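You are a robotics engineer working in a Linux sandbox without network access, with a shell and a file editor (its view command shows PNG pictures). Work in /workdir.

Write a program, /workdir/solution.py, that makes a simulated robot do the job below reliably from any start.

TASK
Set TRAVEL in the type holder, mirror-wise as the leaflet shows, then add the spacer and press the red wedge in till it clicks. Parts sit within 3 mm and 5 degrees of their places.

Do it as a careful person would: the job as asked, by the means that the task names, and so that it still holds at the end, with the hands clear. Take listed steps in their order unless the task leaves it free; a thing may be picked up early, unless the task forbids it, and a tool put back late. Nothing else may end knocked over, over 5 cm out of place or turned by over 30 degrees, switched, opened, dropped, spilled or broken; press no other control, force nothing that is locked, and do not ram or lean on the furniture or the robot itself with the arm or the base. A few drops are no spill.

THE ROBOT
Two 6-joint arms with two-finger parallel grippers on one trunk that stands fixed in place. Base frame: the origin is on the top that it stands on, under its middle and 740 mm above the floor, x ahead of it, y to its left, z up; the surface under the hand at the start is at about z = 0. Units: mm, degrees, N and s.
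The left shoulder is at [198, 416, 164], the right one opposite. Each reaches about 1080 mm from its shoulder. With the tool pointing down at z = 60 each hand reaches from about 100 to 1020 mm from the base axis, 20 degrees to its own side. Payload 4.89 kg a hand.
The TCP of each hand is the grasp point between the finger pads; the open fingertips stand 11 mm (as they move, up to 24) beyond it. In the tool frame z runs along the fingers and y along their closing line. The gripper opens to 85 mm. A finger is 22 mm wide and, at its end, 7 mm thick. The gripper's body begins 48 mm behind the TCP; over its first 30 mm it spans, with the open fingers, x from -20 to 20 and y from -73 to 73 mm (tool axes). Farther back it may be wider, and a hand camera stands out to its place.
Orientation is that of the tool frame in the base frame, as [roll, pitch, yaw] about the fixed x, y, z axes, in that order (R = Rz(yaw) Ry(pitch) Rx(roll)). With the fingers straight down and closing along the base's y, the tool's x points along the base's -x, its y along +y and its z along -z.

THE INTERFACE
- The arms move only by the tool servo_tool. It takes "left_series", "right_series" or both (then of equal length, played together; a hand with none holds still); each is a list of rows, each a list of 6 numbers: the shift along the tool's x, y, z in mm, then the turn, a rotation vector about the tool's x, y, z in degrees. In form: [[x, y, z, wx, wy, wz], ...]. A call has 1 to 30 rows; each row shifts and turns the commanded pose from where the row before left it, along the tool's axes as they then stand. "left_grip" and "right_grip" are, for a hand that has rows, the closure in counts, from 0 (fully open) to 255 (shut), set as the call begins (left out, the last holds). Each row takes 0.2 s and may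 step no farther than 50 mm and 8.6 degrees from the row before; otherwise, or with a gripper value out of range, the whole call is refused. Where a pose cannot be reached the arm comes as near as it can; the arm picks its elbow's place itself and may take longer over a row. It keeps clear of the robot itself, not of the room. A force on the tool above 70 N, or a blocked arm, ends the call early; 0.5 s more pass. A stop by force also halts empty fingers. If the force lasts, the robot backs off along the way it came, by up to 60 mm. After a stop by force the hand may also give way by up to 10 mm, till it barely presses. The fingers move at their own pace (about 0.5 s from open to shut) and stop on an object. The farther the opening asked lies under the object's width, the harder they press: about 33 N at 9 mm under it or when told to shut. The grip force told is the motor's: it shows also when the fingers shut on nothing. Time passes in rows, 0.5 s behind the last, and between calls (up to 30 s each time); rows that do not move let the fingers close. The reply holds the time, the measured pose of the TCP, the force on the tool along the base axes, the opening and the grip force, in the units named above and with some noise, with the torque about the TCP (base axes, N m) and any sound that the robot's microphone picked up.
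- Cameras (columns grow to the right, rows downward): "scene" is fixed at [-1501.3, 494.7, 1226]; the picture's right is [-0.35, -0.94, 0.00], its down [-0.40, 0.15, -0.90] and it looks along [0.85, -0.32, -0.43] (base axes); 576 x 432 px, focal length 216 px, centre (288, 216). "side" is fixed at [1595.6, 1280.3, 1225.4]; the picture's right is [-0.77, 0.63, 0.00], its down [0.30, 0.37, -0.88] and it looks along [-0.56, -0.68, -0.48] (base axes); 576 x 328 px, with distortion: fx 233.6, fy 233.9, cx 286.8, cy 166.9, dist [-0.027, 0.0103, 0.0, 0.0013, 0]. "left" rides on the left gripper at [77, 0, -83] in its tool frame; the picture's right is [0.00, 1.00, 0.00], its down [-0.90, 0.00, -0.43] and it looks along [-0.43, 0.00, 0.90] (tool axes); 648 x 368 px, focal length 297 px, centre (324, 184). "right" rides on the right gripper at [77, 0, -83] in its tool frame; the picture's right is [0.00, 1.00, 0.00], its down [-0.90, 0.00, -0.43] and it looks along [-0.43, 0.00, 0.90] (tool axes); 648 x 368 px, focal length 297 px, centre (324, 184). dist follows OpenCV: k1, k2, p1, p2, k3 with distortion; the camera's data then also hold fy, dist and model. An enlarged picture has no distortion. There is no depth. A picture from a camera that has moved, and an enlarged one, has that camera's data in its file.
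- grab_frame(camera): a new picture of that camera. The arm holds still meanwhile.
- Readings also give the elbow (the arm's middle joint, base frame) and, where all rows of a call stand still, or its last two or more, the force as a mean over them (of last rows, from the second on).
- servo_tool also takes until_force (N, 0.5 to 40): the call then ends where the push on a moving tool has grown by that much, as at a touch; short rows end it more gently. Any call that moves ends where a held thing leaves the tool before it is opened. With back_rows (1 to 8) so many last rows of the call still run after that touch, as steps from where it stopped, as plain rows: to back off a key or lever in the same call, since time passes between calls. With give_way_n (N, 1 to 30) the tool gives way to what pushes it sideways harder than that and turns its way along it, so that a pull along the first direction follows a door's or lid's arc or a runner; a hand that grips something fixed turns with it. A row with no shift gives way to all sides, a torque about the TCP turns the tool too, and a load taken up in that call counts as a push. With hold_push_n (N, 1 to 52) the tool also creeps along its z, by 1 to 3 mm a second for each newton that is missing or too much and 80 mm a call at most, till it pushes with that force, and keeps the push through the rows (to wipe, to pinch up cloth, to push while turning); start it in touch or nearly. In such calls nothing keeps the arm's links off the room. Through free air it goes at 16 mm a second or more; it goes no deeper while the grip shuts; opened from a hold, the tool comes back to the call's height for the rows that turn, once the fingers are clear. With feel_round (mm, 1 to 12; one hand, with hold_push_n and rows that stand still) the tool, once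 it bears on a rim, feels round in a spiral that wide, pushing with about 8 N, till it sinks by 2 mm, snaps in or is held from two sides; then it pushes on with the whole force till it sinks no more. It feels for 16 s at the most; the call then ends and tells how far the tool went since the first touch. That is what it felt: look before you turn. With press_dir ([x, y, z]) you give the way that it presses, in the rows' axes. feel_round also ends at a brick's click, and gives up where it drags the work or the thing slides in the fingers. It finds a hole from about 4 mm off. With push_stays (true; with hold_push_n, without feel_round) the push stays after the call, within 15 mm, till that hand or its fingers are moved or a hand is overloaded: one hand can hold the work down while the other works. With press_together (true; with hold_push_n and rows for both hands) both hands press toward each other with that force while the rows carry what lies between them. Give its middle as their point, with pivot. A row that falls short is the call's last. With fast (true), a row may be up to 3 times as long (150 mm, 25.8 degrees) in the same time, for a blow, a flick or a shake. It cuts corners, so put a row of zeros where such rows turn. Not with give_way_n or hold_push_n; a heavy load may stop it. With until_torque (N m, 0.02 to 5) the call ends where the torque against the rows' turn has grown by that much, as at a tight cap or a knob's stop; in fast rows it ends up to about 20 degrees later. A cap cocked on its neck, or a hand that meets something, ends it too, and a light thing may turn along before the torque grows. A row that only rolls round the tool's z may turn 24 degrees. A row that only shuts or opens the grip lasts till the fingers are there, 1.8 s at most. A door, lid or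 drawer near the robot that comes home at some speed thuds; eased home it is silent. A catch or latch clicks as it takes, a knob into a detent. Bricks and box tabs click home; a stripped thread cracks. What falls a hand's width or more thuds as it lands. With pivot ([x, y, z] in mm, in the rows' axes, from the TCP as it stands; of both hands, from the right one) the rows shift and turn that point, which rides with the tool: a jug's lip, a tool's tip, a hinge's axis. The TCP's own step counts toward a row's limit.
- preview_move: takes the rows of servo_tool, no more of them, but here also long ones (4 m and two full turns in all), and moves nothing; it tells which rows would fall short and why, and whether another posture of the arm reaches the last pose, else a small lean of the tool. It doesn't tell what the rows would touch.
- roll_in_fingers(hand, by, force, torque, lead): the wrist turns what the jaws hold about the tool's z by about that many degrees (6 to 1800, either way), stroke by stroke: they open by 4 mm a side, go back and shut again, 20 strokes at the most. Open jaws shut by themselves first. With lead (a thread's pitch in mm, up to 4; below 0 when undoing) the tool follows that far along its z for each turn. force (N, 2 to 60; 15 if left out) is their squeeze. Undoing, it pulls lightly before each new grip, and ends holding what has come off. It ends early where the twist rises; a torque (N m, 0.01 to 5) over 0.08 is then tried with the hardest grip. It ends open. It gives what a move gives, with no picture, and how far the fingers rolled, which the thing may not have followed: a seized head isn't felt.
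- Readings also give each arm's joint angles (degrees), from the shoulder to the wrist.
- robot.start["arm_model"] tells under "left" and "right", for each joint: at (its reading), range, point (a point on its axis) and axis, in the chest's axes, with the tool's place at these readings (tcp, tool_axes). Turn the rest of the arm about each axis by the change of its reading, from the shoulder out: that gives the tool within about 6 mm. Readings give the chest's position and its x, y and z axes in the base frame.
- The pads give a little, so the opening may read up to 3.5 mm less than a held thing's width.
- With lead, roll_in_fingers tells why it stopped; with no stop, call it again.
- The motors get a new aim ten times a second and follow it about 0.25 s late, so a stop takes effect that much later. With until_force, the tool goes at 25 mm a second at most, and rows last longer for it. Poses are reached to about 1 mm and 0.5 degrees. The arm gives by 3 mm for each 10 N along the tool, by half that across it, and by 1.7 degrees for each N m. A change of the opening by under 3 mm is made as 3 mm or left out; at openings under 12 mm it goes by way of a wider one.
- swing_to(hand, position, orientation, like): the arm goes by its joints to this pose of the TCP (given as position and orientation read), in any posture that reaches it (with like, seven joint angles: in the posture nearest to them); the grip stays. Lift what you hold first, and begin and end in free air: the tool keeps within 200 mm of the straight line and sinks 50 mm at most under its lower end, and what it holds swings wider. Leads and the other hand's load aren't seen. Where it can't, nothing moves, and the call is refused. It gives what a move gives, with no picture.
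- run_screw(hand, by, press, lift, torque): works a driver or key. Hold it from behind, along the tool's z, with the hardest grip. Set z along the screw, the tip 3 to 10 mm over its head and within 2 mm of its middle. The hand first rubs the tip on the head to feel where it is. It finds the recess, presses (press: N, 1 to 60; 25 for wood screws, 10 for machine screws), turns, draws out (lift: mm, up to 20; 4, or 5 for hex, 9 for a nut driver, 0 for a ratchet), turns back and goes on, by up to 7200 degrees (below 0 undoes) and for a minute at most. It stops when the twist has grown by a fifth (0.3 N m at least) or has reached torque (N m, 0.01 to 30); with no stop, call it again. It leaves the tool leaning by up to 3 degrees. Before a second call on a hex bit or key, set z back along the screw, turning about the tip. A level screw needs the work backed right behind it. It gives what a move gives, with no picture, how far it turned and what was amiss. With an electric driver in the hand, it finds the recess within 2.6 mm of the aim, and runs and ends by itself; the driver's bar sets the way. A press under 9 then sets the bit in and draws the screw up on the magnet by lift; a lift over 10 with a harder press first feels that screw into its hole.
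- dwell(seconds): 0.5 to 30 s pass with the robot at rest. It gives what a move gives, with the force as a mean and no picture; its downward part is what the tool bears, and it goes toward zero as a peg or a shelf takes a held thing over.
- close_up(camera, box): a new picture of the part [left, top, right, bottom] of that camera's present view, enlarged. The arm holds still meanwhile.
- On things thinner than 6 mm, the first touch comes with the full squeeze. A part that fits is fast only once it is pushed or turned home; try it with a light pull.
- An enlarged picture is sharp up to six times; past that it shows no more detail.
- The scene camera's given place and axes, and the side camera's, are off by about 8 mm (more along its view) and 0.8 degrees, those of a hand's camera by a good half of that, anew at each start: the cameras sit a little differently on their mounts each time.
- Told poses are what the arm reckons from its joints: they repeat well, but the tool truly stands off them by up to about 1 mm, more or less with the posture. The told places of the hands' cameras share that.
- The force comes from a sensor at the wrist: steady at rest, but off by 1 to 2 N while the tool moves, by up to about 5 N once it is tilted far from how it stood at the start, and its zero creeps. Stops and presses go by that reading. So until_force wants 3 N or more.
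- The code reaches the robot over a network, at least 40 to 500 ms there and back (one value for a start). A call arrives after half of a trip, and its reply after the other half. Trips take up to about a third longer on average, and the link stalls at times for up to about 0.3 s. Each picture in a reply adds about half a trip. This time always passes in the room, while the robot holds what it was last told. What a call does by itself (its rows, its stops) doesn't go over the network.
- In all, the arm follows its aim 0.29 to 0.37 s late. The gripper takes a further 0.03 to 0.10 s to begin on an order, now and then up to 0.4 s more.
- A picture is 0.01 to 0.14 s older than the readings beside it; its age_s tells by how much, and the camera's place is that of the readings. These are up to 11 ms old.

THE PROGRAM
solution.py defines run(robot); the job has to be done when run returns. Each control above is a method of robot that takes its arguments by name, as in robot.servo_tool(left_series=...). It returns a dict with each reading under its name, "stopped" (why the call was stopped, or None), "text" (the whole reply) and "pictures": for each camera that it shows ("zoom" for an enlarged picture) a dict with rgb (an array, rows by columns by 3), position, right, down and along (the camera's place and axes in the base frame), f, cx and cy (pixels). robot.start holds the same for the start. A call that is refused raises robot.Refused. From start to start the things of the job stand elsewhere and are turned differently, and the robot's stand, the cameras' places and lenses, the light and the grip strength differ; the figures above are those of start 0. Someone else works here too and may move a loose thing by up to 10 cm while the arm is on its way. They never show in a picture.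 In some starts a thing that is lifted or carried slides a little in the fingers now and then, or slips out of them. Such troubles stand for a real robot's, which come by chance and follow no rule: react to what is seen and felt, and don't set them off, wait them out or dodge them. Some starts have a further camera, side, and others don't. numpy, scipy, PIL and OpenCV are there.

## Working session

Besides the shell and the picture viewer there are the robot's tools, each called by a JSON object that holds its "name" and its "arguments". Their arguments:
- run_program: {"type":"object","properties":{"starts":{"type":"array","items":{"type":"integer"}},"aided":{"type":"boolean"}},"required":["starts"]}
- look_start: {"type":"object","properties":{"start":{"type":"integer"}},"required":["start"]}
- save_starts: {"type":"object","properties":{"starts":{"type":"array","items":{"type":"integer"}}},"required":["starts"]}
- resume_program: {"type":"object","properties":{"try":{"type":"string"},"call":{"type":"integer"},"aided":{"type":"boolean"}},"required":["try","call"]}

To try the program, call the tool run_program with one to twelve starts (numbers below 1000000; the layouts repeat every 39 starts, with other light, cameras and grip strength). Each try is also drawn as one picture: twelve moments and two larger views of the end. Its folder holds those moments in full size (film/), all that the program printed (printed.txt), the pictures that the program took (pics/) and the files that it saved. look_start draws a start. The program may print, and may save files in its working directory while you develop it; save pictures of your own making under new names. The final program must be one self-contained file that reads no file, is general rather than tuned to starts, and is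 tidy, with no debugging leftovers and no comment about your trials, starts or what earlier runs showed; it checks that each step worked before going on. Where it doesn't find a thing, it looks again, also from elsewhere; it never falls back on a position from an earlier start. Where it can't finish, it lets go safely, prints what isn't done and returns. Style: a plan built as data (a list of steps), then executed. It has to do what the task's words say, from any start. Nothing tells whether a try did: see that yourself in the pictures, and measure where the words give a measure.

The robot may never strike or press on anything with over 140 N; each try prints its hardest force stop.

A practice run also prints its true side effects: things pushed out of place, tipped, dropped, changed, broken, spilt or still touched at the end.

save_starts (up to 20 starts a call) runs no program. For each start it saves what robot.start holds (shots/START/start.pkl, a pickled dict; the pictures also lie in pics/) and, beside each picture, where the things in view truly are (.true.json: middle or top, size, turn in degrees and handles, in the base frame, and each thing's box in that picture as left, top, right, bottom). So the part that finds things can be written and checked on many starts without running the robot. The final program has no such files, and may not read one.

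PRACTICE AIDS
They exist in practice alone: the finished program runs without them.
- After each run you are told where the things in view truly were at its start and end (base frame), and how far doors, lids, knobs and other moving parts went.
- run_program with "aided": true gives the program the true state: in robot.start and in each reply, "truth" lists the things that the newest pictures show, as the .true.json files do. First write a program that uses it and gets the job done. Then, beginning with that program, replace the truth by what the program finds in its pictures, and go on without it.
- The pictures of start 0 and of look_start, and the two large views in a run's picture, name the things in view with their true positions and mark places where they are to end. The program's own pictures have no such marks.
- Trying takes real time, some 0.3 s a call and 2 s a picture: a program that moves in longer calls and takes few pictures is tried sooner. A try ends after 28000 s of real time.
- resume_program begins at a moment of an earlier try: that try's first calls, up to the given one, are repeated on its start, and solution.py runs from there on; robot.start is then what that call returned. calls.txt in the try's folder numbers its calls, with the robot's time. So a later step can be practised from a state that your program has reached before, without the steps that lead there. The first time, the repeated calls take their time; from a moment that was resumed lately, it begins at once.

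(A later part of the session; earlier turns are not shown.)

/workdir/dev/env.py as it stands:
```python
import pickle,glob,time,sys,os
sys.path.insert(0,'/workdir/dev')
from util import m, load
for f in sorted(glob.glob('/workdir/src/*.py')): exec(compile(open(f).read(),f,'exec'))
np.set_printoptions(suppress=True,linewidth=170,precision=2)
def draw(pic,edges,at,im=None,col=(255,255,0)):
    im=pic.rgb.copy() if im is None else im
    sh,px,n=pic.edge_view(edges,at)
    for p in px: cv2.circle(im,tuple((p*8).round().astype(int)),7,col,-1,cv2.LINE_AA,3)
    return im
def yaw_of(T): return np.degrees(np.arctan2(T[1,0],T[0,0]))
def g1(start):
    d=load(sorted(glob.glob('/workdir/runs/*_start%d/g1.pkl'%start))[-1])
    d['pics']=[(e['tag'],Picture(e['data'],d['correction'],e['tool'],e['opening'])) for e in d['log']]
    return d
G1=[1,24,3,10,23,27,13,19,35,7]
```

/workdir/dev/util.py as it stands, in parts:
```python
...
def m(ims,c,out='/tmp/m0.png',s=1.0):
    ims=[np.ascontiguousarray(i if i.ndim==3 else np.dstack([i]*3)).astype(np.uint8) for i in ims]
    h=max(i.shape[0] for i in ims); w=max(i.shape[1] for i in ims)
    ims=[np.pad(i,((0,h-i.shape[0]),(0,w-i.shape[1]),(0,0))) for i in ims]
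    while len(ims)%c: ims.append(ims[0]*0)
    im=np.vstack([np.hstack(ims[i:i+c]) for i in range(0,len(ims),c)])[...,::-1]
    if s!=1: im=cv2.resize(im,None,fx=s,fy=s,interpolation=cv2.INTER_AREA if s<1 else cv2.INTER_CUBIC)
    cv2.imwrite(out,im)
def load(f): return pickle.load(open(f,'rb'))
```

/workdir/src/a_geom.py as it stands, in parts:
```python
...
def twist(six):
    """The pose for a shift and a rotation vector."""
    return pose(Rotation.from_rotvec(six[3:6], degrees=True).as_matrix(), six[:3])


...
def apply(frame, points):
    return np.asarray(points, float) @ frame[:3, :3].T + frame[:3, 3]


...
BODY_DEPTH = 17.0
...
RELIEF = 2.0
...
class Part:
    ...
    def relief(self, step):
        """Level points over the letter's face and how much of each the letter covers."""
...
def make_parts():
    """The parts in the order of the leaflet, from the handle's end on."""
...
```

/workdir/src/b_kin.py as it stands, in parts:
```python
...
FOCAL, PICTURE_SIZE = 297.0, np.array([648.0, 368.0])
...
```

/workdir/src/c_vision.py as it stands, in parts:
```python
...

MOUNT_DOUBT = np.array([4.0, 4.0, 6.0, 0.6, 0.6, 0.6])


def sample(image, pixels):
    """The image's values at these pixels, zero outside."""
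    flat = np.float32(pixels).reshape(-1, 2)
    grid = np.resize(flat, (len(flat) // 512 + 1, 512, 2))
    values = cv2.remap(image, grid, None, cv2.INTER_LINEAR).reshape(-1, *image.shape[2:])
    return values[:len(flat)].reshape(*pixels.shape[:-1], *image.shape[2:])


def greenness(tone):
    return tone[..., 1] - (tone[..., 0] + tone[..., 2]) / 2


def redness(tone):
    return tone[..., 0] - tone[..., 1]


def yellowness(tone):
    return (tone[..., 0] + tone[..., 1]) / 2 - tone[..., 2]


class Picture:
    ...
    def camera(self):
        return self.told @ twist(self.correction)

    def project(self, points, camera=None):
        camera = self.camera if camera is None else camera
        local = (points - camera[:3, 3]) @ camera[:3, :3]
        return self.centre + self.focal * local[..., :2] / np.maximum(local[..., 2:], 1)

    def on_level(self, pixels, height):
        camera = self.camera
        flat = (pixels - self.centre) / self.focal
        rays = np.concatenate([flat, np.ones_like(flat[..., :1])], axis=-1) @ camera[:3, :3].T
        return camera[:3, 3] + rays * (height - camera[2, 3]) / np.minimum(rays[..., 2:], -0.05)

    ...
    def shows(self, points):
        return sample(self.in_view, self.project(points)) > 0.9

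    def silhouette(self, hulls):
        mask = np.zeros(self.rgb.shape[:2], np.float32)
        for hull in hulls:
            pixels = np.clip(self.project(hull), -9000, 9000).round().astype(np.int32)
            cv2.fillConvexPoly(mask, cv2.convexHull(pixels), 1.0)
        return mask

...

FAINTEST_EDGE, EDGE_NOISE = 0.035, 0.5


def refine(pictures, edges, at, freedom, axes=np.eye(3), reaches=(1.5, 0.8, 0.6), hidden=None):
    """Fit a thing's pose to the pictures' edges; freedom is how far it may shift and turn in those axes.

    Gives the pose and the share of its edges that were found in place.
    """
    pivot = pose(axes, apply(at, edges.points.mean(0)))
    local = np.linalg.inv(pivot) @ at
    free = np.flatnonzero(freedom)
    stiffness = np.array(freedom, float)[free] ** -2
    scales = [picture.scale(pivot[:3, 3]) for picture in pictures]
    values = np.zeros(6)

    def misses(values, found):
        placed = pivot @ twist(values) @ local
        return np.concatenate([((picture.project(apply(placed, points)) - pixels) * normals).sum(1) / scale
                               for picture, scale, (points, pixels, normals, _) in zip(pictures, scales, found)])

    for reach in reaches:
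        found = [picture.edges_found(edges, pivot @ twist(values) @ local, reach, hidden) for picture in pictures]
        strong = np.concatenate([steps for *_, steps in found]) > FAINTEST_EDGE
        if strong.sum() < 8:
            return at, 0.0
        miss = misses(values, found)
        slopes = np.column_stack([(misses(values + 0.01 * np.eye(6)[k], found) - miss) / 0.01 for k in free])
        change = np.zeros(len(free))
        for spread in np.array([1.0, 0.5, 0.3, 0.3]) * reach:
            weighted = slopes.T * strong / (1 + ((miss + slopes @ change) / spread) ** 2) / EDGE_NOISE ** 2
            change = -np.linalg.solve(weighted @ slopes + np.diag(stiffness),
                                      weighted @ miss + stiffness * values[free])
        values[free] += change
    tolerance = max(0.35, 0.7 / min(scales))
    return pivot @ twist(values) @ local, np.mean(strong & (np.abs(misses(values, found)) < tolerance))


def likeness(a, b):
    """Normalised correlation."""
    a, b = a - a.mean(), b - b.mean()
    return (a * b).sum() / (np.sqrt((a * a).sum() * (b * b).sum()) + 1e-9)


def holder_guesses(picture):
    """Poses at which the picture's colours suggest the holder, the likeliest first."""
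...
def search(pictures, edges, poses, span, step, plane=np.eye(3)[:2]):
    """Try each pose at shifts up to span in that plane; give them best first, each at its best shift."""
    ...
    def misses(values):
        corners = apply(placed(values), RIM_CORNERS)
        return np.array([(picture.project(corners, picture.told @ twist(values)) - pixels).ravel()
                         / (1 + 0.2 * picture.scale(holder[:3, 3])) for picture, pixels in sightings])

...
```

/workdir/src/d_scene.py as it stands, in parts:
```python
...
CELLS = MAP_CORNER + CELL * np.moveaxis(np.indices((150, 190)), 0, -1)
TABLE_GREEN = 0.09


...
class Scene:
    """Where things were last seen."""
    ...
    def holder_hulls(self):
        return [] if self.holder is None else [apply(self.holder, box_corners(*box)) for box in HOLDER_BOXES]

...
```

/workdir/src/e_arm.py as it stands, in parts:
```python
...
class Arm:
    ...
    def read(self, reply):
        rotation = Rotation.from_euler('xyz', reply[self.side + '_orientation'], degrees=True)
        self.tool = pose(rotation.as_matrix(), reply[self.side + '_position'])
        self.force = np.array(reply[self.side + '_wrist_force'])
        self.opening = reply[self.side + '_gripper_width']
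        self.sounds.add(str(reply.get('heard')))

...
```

```bash
cd /workdir; cat dev/util.py; ls runs; cat > /tmp/v.py <<'E'
exec(open('/workdir/dev/env.py').read())
d=g1(23)
print([(t,p.rgb.shape,round(p.focal)) for t,p in d['pics']])
for k,v in d['truth'].items(): print(k,{a:b for a,b in v.items() if a not in('name','box')})
m([p.rgb for t,p in d['pics'] if t in('wide','zoom')],2)
E
python /tmp/v.py
```

```text
import pickle,cv2,numpy as np
def m(ims,c,out='/tmp/m0.png',s=1.0):
    ims=[np.ascontiguousarray(i if i.ndim==3 else np.dstack([i]*3)).astype(np.uint8) for i in ims]
    h=max(i.shape[0] for i in ims); w=max(i.shape[1] for i in ims)
    ims=[np.pad(i,((0,h-i.shape[0]),(0,w-i.shape[1]),(0,0))) for i in ims]
    while len(ims)%c: ims.append(ims[0]*0)
    im=np.vstack([np.hstack(ims[i:i+c]) for i in range(0,len(ims),c)])[...,::-1]
    if s!=1: im=cv2.resize(im,None,fx=s,fy=s,interpolation=cv2.INTER_AREA if s<1 else cv2.INTER_CUBIC)
    cv2.imwrite(out,im)
def load(f): return pickle.load(open(f,'rb'))
003_start4
004_start32
005_start32
006_start32
007_start0
007_start1
007_start2
008_start23
008_start24
008_start27
009_start24
010_start24
011_start32
012_start32
013_start32
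014_start32
015_start32
016_start32
017_start32
018_start24
019_start1
019_start24
020_start10
020_start13
020_start19
020_start23
020_start27
020_start3
020_start35
020_start7
[('wide', (368, 648, 3), 297), ('wide', (368, 648, 3), 297), ('wide', (368, 648, 3), 297), ('cal', (368, 648, 3), 782), ('cal', (368, 648, 3), 1145), ('cal', (368, 648, 3), 766), ('cal', (368, 648, 3), 740), ('zoom', (368, 648, 3), 1783), ('zoom', (368, 648, 3), 1783), ('zoom', (368, 648, 3), 1639), ('zoom', (368, 648, 3), 1639)]
brass letter t type {'centre': [137.0, 671.0, 17.0], 'size': [15.0, 17.0, 24.0], 'yaw': -88.0, 'tilt': 0, 'foot_top_z': [5.0, 29.0]}
brass letter r type {'centre': [184.0, 546.0, 17.0], 'size': [16.0, 17.0, 24.0], 'yaw': 92.0, 'tilt': 0, 'foot_top_z': [5.0, 29.0]}
brass letter a type {'centre': [223.0, 674.0, 17.0], 'size': [17.0, 17.0, 24.0], 'yaw': 92.0, 'tilt': 0, 'foot_top_z': [5.0, 29.0]}
brass letter v type {'centre': [138.0, 629.0, 17.0], 'size': [16.0, 17.0, 24.0], 'yaw': -88.0, 'tilt': 0, 'foot_top_z': [5.0, 29.0]}
brass letter e type {'centre': [224.0, 632.0, 17.0], 'size': [15.0, 17.0, 24.0], 'yaw': -88.0, 'tilt': 0, 'foot_top_z': [5.0, 29.0]}
brass letter l type {'centre': [180.0, 672.0, 17.0], 'size': [14.0, 17.0, 24.0], 'yaw': 2.0, 'tilt': 0, 'foot_top_z': [5.0, 29.0]}
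steel spacer {'centre': [273.0, 224.0, 10.0], 'size': [12.0, 17.0, 20.0], 'yaw': 57.0, 'tilt': 0, 'foot_top_z': [0.0, 21.0]}
red locking wedge {'centre': [114.0, 246.0, 4.0], 'size': [14.0, 17.0, 22.0], 'yaw': 8.0, 'tilt': 77, 'foot_top_z': [-5.0, 14.0]}
wooden palm {'centre': [370.0, -163.0, 57.0], 'size': [119.0, 30.0, 85.0], 'yaw': -90.0, 'tilt': 0, 'foot_top_z': [14.0, 99.0]}
long wooden finger {'centre': [235.0, -181.0, 56.0], 'size': [17.0, 16.0, 99.0], 'yaw': -90.0, 'tilt': 0, 'foot_top_z': [7.0, 106.0]}
brass letter f type {'centre': [225.0, 590.0, 17.0], 'size': [14.0, 17.0, 24.0], 'yaw': -88.0, 'tilt': 0, 'foot_top_z': [5.0, 29.0]}
palm block {'centre': [370.0, -168.0, 15.0], 'size': [75.0, 60.0, 29.0], 'yaw': -90.0, 'tilt': 0, 'foot_top_z': [0.0, 29.0]}
brass letter n type {'centre': [181.0, 630.0, 17.0], 'size': [17.0, 17.0, 24.0], 'yaw': -88.0, 'tilt': 0, 'foot_top_z': [5.0, 29.0]}
brass letter k type {'centre': [227.0, 548.0, 17.0], 'size': [18.0, 17.0, 24.0], 'yaw': 2.0, 'tilt': 0, 'foot_top_z': [5.0, 29.0]}
brass letter p type {'centre': [182.0, 588.0, 17.0], 'size': [13.0, 17.0, 24.0], 'yaw': -88.0, 'tilt': 0, 'foot_top_z': [5.0, 29.0]}
short wooden finger {'centre': [235.0, -135.0, 42.0], 'size': [17.0, 16.0, 71.0], 'yaw': -90.0, 'tilt': 0, 'foot_top_z': [7.0, 78.0]}
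foil stamp leaflet {'centre': [557.0, 425.0, 133.0], 'size': [420.0, 193.0, 265.0], 'yaw': -88.0, 'tilt': 0, 'foot_top_z': [0.0, 265.0]}
medium wooden finger {'centre': [235.0, -89.0, 50.0], 'size': [17.0, 16.0, 87.0], 'yaw': -90.0, 'tilt': 0, 'foot_top_z': [7.0, 94.0]}
passport cover {'centre': [360.0, 85.0, 5.0], 'size': [98.0, 138.0, 9.0], 'yaw': -94.0, 'tilt': 0, 'foot_top_z': [0.0, 9.0]}
wooden thumb {'centre': [235.0, -39.0, 44.0], 'size': [35.0, 19.0, 70.0], 'yaw': -90.0, 'tilt': 0, 'foot_top_z': [10.0, 79.0]}
marble plinth {'centre': [275.0, -370.0, 66.0], 'size': [140.0, 104.0, 132.0], 'yaw': -90.0, 'tilt': 0, 'foot_top_z': [0.0, 132.0]}
```

View /tmp/m0.png

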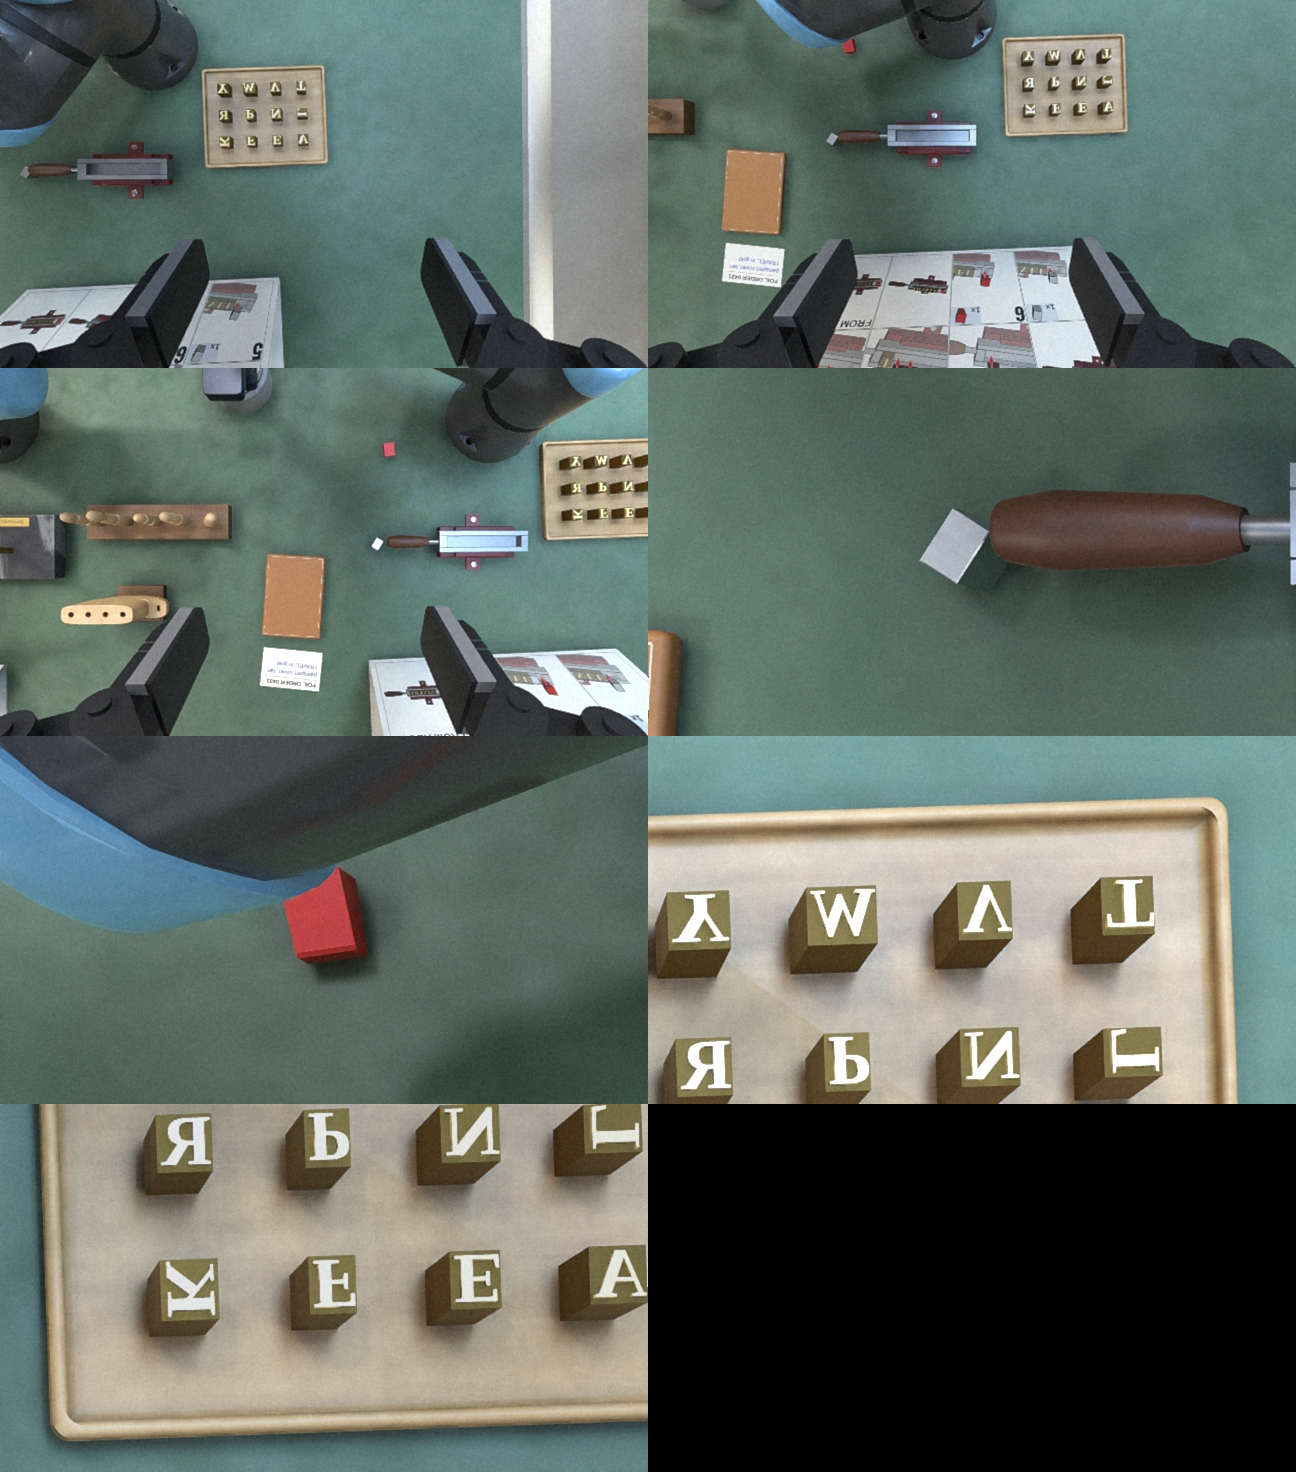

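```bash
cd /workdir; cat > /tmp/v.py <<'E'
exec(open('/workdir/dev/env.py').read())
ims=[]
for st in G1:
    d=g1(st)
    z=[p for t,p in d['pics'] if t=='zoom']
    ims+= [z[-1].rgb, z[-3].rgb if len(z)>2 else z[0].rgb, z[0].rgb]
m(ims,6,s=.5)
E
python /tmp/v.py
```

```text
(no output)
```

View /tmp/m0.png

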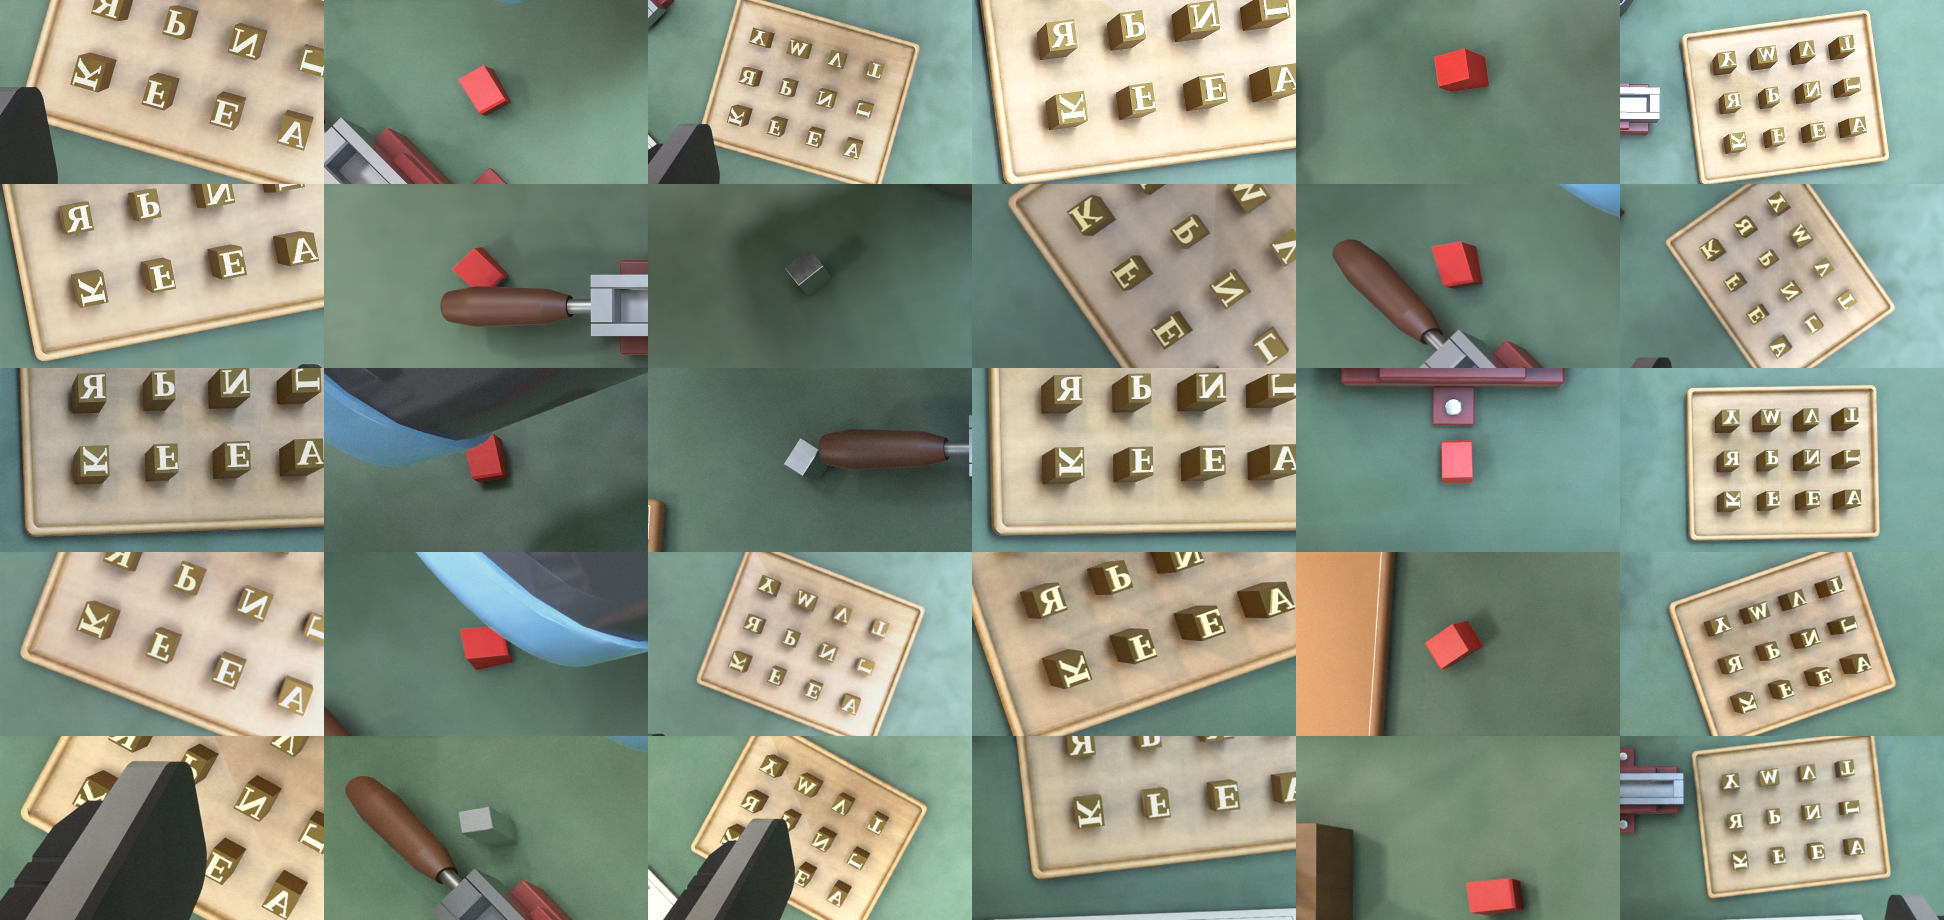

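```bash
cd /workdir; cat > /tmp/v.py <<'E'
exec(open('/workdir/dev/env.py').read())
for st in G1:
    d=g1(st); H,c=load('dev/cal%d.pkl'%st); d['correction'][:]=c
    for n in ('steel spacer','red locking wedge','brass letter t type','brass letter l type'):
        if n not in d['truth']: continue
        o='%d %s'%(st,n[:6])
        for t,p in d['pics'][:3]:
            P=np.array(d['truth'][n]['centre'])+(0,0,9 if 'sp' in n else 3)
            if not p.shows(P[None])[0]: continue
            tone=cv2.GaussianBlur(p.tone,(0,0),1.5); bg=np.log(cv2.medianBlur(p.rgb,31)+np.float32(25))
            px=p.project(P[None]); a=sample(tone,px)[0]; b=sample(bg,px)[0]
            f=lambda a:'%5.2f %5.2f %5.2f %4.1f'%(greenness(a),redness(a),yellowness(a),a.mean())
            o+=' | '+f(a)+' /'+f(b)
        print(o)
E
python /tmp/v.py
```

```text
1 steel  | -0.01 -0.01 -0.03  5.1 / 0.16 -0.20  0.02  4.7 | -0.01 -0.05 -0.10  5.4 / 0.14 -0.19 -0.00  4.8
1 red lo |  0.01 -0.07 -0.08  4.7 / 0.01 -0.07 -0.08  4.7 | -0.41  0.80  0.37  5.0 / 0.10 -0.12  0.03  4.8 | -0.27  0.46  0.15  5.3 / 0.13 -0.16  0.00  4.9
1 brass  |  0.08  0.11  0.34  5.0 / 0.04  0.14  0.30  5.3 |  0.07  0.05  0.21  5.2 / 0.02  0.12  0.23  5.1 |  0.09  0.09  0.31  5.1 / 0.02  0.07  0.14  5.4
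1 brass  |  0.11  0.15  0.45  4.9 / 0.04  0.13  0.27  5.3 |  0.09  0.09  0.32  5.0 / 0.01  0.10  0.18  5.2 |  0.06  0.07  0.23  5.2 / 0.02  0.07  0.15  5.4
24 steel  |  0.00 -0.02 -0.03  5.4 / 0.14 -0.19  0.00  4.9 | -0.01 -0.03 -0.06  5.3 / 0.13 -0.16  0.01  4.6 |  0.00 -0.00 -0.00  5.6 / 0.13 -0.20 -0.04  5.0
24 red lo | -0.47  0.97  0.52  4.7 / 0.11 -0.12  0.04  4.7 | -0.41  0.84  0.44  4.9 / 0.11 -0.13  0.04  4.8
24 brass  |  0.05  0.02  0.13  5.5 / 0.02  0.06  0.14  5.6 |  0.09  0.08  0.31  5.0 / 0.01  0.06  0.10  5.4
24 brass  |  0.05  0.03  0.14  5.5 / 0.02  0.05  0.11  5.6 |  0.08  0.06  0.24  5.2 / 0.01  0.07  0.13  5.4
3 steel  |  0.00  0.01  0.02  5.3 / 0.12 -0.11  0.07  4.6 | -0.00 -0.02 -0.03  4.8 / 0.14 -0.15  0.05  4.3 |  0.04 -0.09 -0.06  5.5 / 0.14 -0.20 -0.02  4.7
3 red lo | -0.38  0.79  0.42  4.7 / 0.01  0.09  0.14  4.6 | -0.43  0.85  0.42  4.6 / 0.02  0.06  0.13  4.6 | -0.45  0.85  0.39  4.7 / 0.06 -0.05  0.05  4.7
3 brass  |  0.12  0.07  0.34  5.0 / 0.04  0.12  0.26  5.0 |  0.08  0.05  0.22  5.0 / 0.01  0.07  0.14  5.1 |  0.13  0.17  0.52  4.4 / 0.03  0.10  0.23  5.1
3 brass  |  0.12  0.09  0.38  4.8 / 0.03  0.12  0.24  5.0 |  0.09  0.05  0.26  5.0 / 0.01  0.07  0.12  5.1 |  0.12  0.14  0.44  4.7 / 0.03  0.10  0.22  5.2
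10 steel  | -0.01 -0.10 -0.18  5.0 /-0.02 -0.10 -0.19  4.9 |  0.01 -0.07 -0.08  4.4 / 0.01 -0.06 -0.08  4.4 | -0.00 -0.04 -0.06  5.5 / 0.09 -0.12 -0.01  4.5
10 red lo | -0.45  0.90  0.44  4.8 / 0.08 -0.09  0.03  4.7 | -0.33  0.56  0.18  4.9 / 0.04 -0.07 -0.02  4.7
10 brass  |  0.09  0.06  0.26  5.1 / 0.04  0.12  0.25  5.1 |  0.04  0.04  0.15  5.3 / 0.01  0.08  0.13  5.2 |  0.08  0.06  0.25  5.1 / 0.01  0.06  0.10  5.4
10 brass  |  0.12  0.11  0.42  4.6 / 0.03  0.09  0.20  5.1 |  0.08  0.06  0.24  5.0 / 0.01  0.06  0.11  5.2 |  0.05  0.05  0.17  5.3 / 0.01  0.06  0.11  5.3
23 steel  | -0.02  0.04  0.03  4.9 / 0.13 -0.17  0.01  4.6 | -0.01 -0.04 -0.07  5.2 / 0.12 -0.16 -0.00  4.6 |  0.01 -0.02 -0.01  5.6 / 0.12 -0.20 -0.06  4.7
23 red lo |  0.01 -0.06 -0.08  4.4 /-0.00 -0.06 -0.09  4.4 | -0.41  0.81  0.38  4.7 / 0.03 -0.05 -0.00  4.6 | -0.40  0.66  0.19  5.1 / 0.10 -0.15 -0.02  4.8
23 brass  |  0.03  0.02  0.10  5.3 / 0.02  0.06  0.13  5.2 |  0.08  0.02  0.19  5.1 / 0.01  0.04  0.08  5.3
23 brass  |  0.05  0.02  0.14  5.2 / 0.01  0.05  0.11  5.2 |  0.07  0.02  0.18  5.2 / 0.01  0.05  0.10  5.2
27 steel  |  0.00 -0.04 -0.05  4.9 / 0.15 -0.21 -0.02  4.6 |  0.00 -0.08 -0.11  5.5 / 0.15 -0.24 -0.06  4.7 |  0.03 -0.07 -0.04  5.6 / 0.15 -0.26 -0.09  4.9
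27 red lo | -0.39  0.81  0.42  4.9 / 0.10 -0.13  0.01  4.7 | -0.37  0.64  0.23  5.1 / 0.12 -0.20 -0.07  4.8 | -0.42  0.74  0.29  5.1 / 0.10 -0.16 -0.04  4.9
27 brass  |  0.04  0.02  0.10  5.4 / 0.01  0.05  0.11  5.4 |  0.12  0.08  0.36  4.8 / 0.02  0.06  0.12  5.3
27 brass  |  0.05  0.02  0.14  5.3 / 0.01  0.04  0.09  5.3 |  0.09  0.05  0.26  5.1 / 0.02  0.06  0.13  5.3
13 steel  | -0.02 -0.01 -0.05  5.3 / 0.13 -0.16  0.01  4.8 | -0.02 -0.06 -0.13  5.3 / 0.08 -0.11  0.00  4.7
13 red lo | -0.49  0.99  0.49  4.8 / 0.11 -0.13  0.03  4.8 | -0.43  0.81  0.36  4.9 / 0.11 -0.15 -0.01  4.7
13 brass  |  0.08  0.06  0.25  5.1 / 0.02  0.15  0.28  5.1 |  0.02  0.04  0.11  5.3 / 0.00  0.11  0.18  5.3 |  0.06  0.11  0.27  5.1 / 0.01  0.08  0.12  5.4
13 brass  |  0.10  0.10  0.34  4.9 / 0.02  0.13  0.24  5.1 |  0.04  0.06  0.16  5.2 / 0.00  0.09  0.15  5.3 |  0.03  0.08  0.18  5.3 / 0.01  0.08  0.14  5.4
19 steel  | -0.01 -0.00 -0.01  5.2 / 0.15 -0.20 -0.00  4.7 |  0.01 -0.01 -0.01  5.6 / 0.12 -0.22 -0.08  4.8 |  0.05 -0.10 -0.05  5.6 / 0.13 -0.23 -0.10  4.9
19 red lo | -0.29  0.64  0.39  5.1 / 0.11 -0.09  0.09  4.8 | -0.31  0.70  0.43  5.1 / 0.12 -0.10  0.08  4.8 | -0.43  0.91  0.49  4.9 / 0.11 -0.12  0.04  4.8
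19 brass  |  0.04  0.02  0.11  5.4 / 0.01  0.10  0.17  5.3 |  0.12  0.09  0.38  4.8 / 0.01  0.09  0.15  5.3
19 brass  |  0.09  0.05  0.25  5.0 / 0.00  0.08  0.12  5.3 |  0.10  0.06  0.30  5.1 / 0.01  0.09  0.17  5.3
35 steel  |  0.01 -0.01  0.01  5.2 / 0.17 -0.16  0.09  4.8 |  0.01 -0.02 -0.01  5.6 / 0.15 -0.14  0.09  4.9
35 brass  |  0.12  0.13  0.44  4.9 / 0.07  0.15  0.37  5.2 |  0.10  0.06  0.29  5.3 / 0.05  0.14  0.31  5.2
35 brass  |  0.15  0.21  0.63  4.5 / 0.06  0.13  0.33  5.3 |  0.15  0.13  0.50  4.9 / 0.04  0.12  0.26  5.3
7 steel  |  0.08 -0.29 -0.27  4.8 / 0.13 -0.17  0.00  4.5 |  0.01 -0.00  0.02  5.4 / 0.15 -0.16  0.07  4.6 |  0.01 -0.15 -0.20  5.2 / 0.16 -0.21 -0.00  4.6
7 red lo | -0.39  0.83  0.45  5.0 / 0.13 -0.09  0.12  4.8 | -0.40  0.74  0.31  5.0 / 0.13 -0.13  0.06  4.8
7 brass  |  0.12  0.04  0.31  5.2 / 0.05  0.11  0.27  5.0 |  0.08  0.02  0.20  5.2 / 0.03  0.04  0.12  5.3 |  0.14  0.13  0.48  4.5 / 0.05  0.08  0.21  5.1
7 brass  |  0.13  0.07  0.36  5.0 / 0.04  0.11  0.25  5.0 |  0.08  0.02  0.18  5.3 / 0.02  0.03  0.10  5.3 |  0.14  0.12  0.45  4.6 / 0.05  0.08  0.21  5.1
```

```bash
cd /workdir; python - <<'E'
import re
s=open('src/c_vision.py').read()
s=s.replace('''    Gives the pose and the share of its edges that were found in place.
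    """''','''    Gives the pose, the share of its edges that were found in place, and by how many they outnumber the missing.
    """''')
s=s.replace("            return at, 0.0\n","            return Fit(at, 0.0, -np.inf)\n")
s=s.replace('''    tolerance = max(0.35, 0.7 / min(scales))
    return pivot @ twist(values) @ local, np.mean(strong & (np.abs(misses(values, found)) < tolerance))
''','''    in_place = strong & (np.abs(misses(values, found)) < max(0.35, 0.7 / min(scales)))
    return Fit(pivot @ twist(values) @ local, in_place.mean(), in_place.sum() - (~in_place).sum())
''')
s=s.replace("FAINTEST_EDGE, EDGE_NOISE = 0.035, 0.5\n","FAINTEST_EDGE, EDGE_NOISE = 0.035, 0.5\nFit = namedtuple('Fit', 'at share evidence')\n")
s=s.replace('''def likeness(a, b):
    """Normalised correlation."""
    a, b = a - a.mean(), b - b.mean()
    return (a * b).sum() / (np.sqrt((a * a).sum() * (b * b).sum()) + 1e-9)


''','')
s=s.rstrip()+'''


def coloured_like(part, tone, ground):
    """Where the colours are those of the part, given the colours of the ground round about."""
    if part.name == 'wedge':
        return (redness(tone) > 0.42) & (yellowness(tone) < 0.8 * redness(tone))
    if part.name == 'spacer':
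        unlike = np.hypot(greenness(tone - ground), yellowness(tone - ground)) > 0.07
        return unlike & (np.abs(greenness(tone)) < 0.07) & (redness(tone) < 0.06) & (yellowness(tone) < 0.06)
    return (yellowness(tone) > np.maximum(yellowness(ground), 0.05) + 0.06) & (redness(tone) < 0.6 * yellowness(tone))


def spots(picture, part, height, covered):
    """Pixels at which the colours suggest such a part outside the covered hulls, the likeliest first."""
    scale = picture.scale(picture.on_level(PICTURE_SIZE / 2, height))
    shrink = min(1.0, 0.9 / scale)
    scale *= shrink
    small, free = (cv2.resize(image, None, fx=shrink, fy=shrink, interpolation=cv2.INTER_AREA)
                   for image in (picture.rgb, picture.in_view * (1 - picture.silhouette(covered))))
    tone, ground = (np.log(image + np.float32(25))
                    for image in (cv2.GaussianBlur(small, (0, 0), 0.7), cv2.medianBlur(small, int(25 * scale) * 2 + 1)))
    alike = free * coloured_like(part, tone, ground)
    bare = np.maximum(1 - free, (greenness(tone) > TABLE_GREEN - 0.02) | (yellowness(tone) > 0.07))
    strength = cv2.GaussianBlur(alike, (0, 0), 5 * scale) - 1.5 * cv2.GaussianBlur(alike, (0, 0), 16 * scale)
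    strength *= cv2.GaussianBlur(bare, (0, 0), 20 * scale) > 0.35
    rows, columns = np.nonzero((strength == ndimage.maximum_filter(strength, int(24 * scale))) & (strength > 0.08))
    order = np.argsort(-strength[rows, columns])
    return (np.column_stack([columns, rows])[order] + 0.5) / shrink - 0.5


def match(pictures, part, poses, span, freedom=(2, 2, 0.5, 0, 0, 8), hidden=None, tries=3):
    """The best fit of the part near any of these poses."""
    return max((refine(pictures, part.edges, at, freedom, hidden=hidden)
                for at in search(pictures, part.edges, poses, span, 1.25)[:tries]), key=lambda fit: fit.evidence)


def legibility(picture, part, at):
    """How well the face shows this letter where it agrees least: 1 at best, under 0.5 for another letter."""
    step = 0.25
    points, cover = part.relief(step)
    eye = apply(np.linalg.inv(at), picture.camera[:3, 3])
    under = points + (points - eye) * RELIEF / max(eye[2] - part.height, 1)
    used = (np.abs(under[..., :2]) < (part.width / 2 - 0.5, BODY_DEPTH / 2 - 0.5)).all(-1)
    used &= picture.shows(apply(at, points))
    if min(cover[used].sum(), (1 - cover[used]).sum()) < 0.15 * cover.size:
        return 0.0
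    seen = sample(picture.rgb[..., 2].astype(np.float32), picture.project(apply(at, points)))
    dark, bright = np.median(seen[used & (cover < 0.1)]), np.median(seen[used & (cover > 0.9)])
    if bright < dark + 12:
        return 0.0
    cover = cv2.GaussianBlur(cover, (0, 0), 0.7 / picture.scale(at[:3, 3]) / step)
    wrong = used * (np.clip((seen - dark) / (bright - dark), 0, 1) - cover)
    return 1 - np.abs(cv2.GaussianBlur(wrong, (0, 0), 0.6 / step)).max()
'''
s=s.replace("MOUNT_DOUBT = np.array([4.0, 4.0, 6.0, 0.6, 0.6, 0.6])\n","MOUNT_DOUBT = np.array([4.0, 4.0, 6.0, 0.6, 0.6, 0.6])\nTABLE_GREEN = 0.09\n")
open('src/c_vision.py','w').write(s+'\n\n')
s=open('src/d_scene.py').read().replace("TABLE_GREEN = 0.09\n","")
open('src/d_scene.py','w').write(s)
E
cat > dev/t_spots.py <<'E'
exec(open('/workdir/dev/env.py').read())
P={p.name:p for p in make_parts()}
ims=[]
for st in G1:
    d=g1(st); H,c=load('dev/cal%d.pkl'%st); d['correction'][:]=c
    sc=Scene(); sc.holder=H; o=str(st)
    for t,p in d['pics'][:3]:
        im=p.rgb.copy()
        for n,col,h in (('T',(255,255,0),22),('spacer',(0,255,255),18),('wedge',(255,0,255),8)):
            S=spots(p,P[n],h,sc.holder_hulls())
            for k,px in enumerate(S): cv2.circle(im,tuple(px.round().astype(int)),8,col,1)
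            T=np.array([v['centre'] for k,v in d['truth'].items() if {'T':'brass letter'}.get(n,n) in k]).reshape(-1,3)
            T=T[p.shows(T)] if len(T) else T
            X=p.on_level(S,h)
            hit=[int(np.argmin(np.linalg.norm(X[:,:2]-t[:2],axis=1))) if len(X) and np.linalg.norm(X[:,:2]-t[:2],axis=1).min()<12 else -1 for t in T]
            o+=' %s %d/%d'%(n[0],sum(h>=0 for h in hit),len(T))+'(%d)'%len(S)+(str(hit) if n!='T' else '')
        o+=' |'; ims.append(im)
    print(o)
m(ims[:15],3)
E
python dev/t_spots.py
```

```text
1 T 10/11(23) s 0/0(10)[] w 0/1(0)[-1] | T 12/12(36) s 1/1(21)[0] w 1/1(2)[0] | T 7/7(33) s 1/1(32)[0] w 1/1(3)[0] |
24 T 10/10(34) s 1/1(37)[0] w 0/0(2)[] | T 10/10(50) s 1/1(36)[0] w 1/1(7)[0] | T 2/4(49) s 1/1(31)[0] w 1/1(3)[0] |
3 T 11/11(27) s 1/1(10)[0] w 1/1(1)[0] | T 11/11(37) s 1/1(21)[0] w 1/1(1)[0] | T 10/11(53) s 1/1(24)[0] w 1/1(1)[0] |
10 T 12/12(24) s 0/1(9)[-1] w 0/0(0)[] | T 12/12(29) s 0/1(14)[-1] w 1/1(2)[0] | T 11/11(35) s 1/1(33)[0] w 1/1(4)[0] |
23 T 10/10(26) s 1/1(14)[8] w 0/1(0)[-1] | T 10/10(37) s 1/1(34)[0] w 1/1(2)[0] | T 4/7(56) s 1/1(32)[0] w 1/1(1)[0] |
27 T 9/10(31) s 1/1(20)[0] w 1/1(1)[0] | T 10/10(46) s 1/1(25)[0] w 1/1(2)[0] | T 0/2(36) s 1/1(37)[0] w 1/1(2)[0] |
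13 T 12/12(23) s 0/0(11)[] w 0/0(0)[] | T 10/12(25) s 1/1(18)[0] w 1/1(1)[0] | T 12/12(40) s 1/1(35)[0] w 1/1(4)[0] |
19 T 11/12(35) s 1/1(17)[0] w 1/1(1)[0] | T 12/12(52) s 1/1(22)[0] w 1/1(2)[0] | T 3/3(47) s 1/1(34)[0] w 1/1(1)[0] |
35 T 10/11(24) s 0/0(9)[] w 0/0(0)[] | T 10/10(31) s 1/1(12)[0] w 0/0(3)[] | T 9/9(35) s 1/1(28)[0] w 0/0(2)[] |
7 T 12/12(24) s 0/1(20)[-1] w 0/0(0)[] | T 12/12(38) s 1/1(29)[0] w 1/1(1)[0] | T 12/12(54) s 1/1(36)[0] w 1/1(1)[0] |
```

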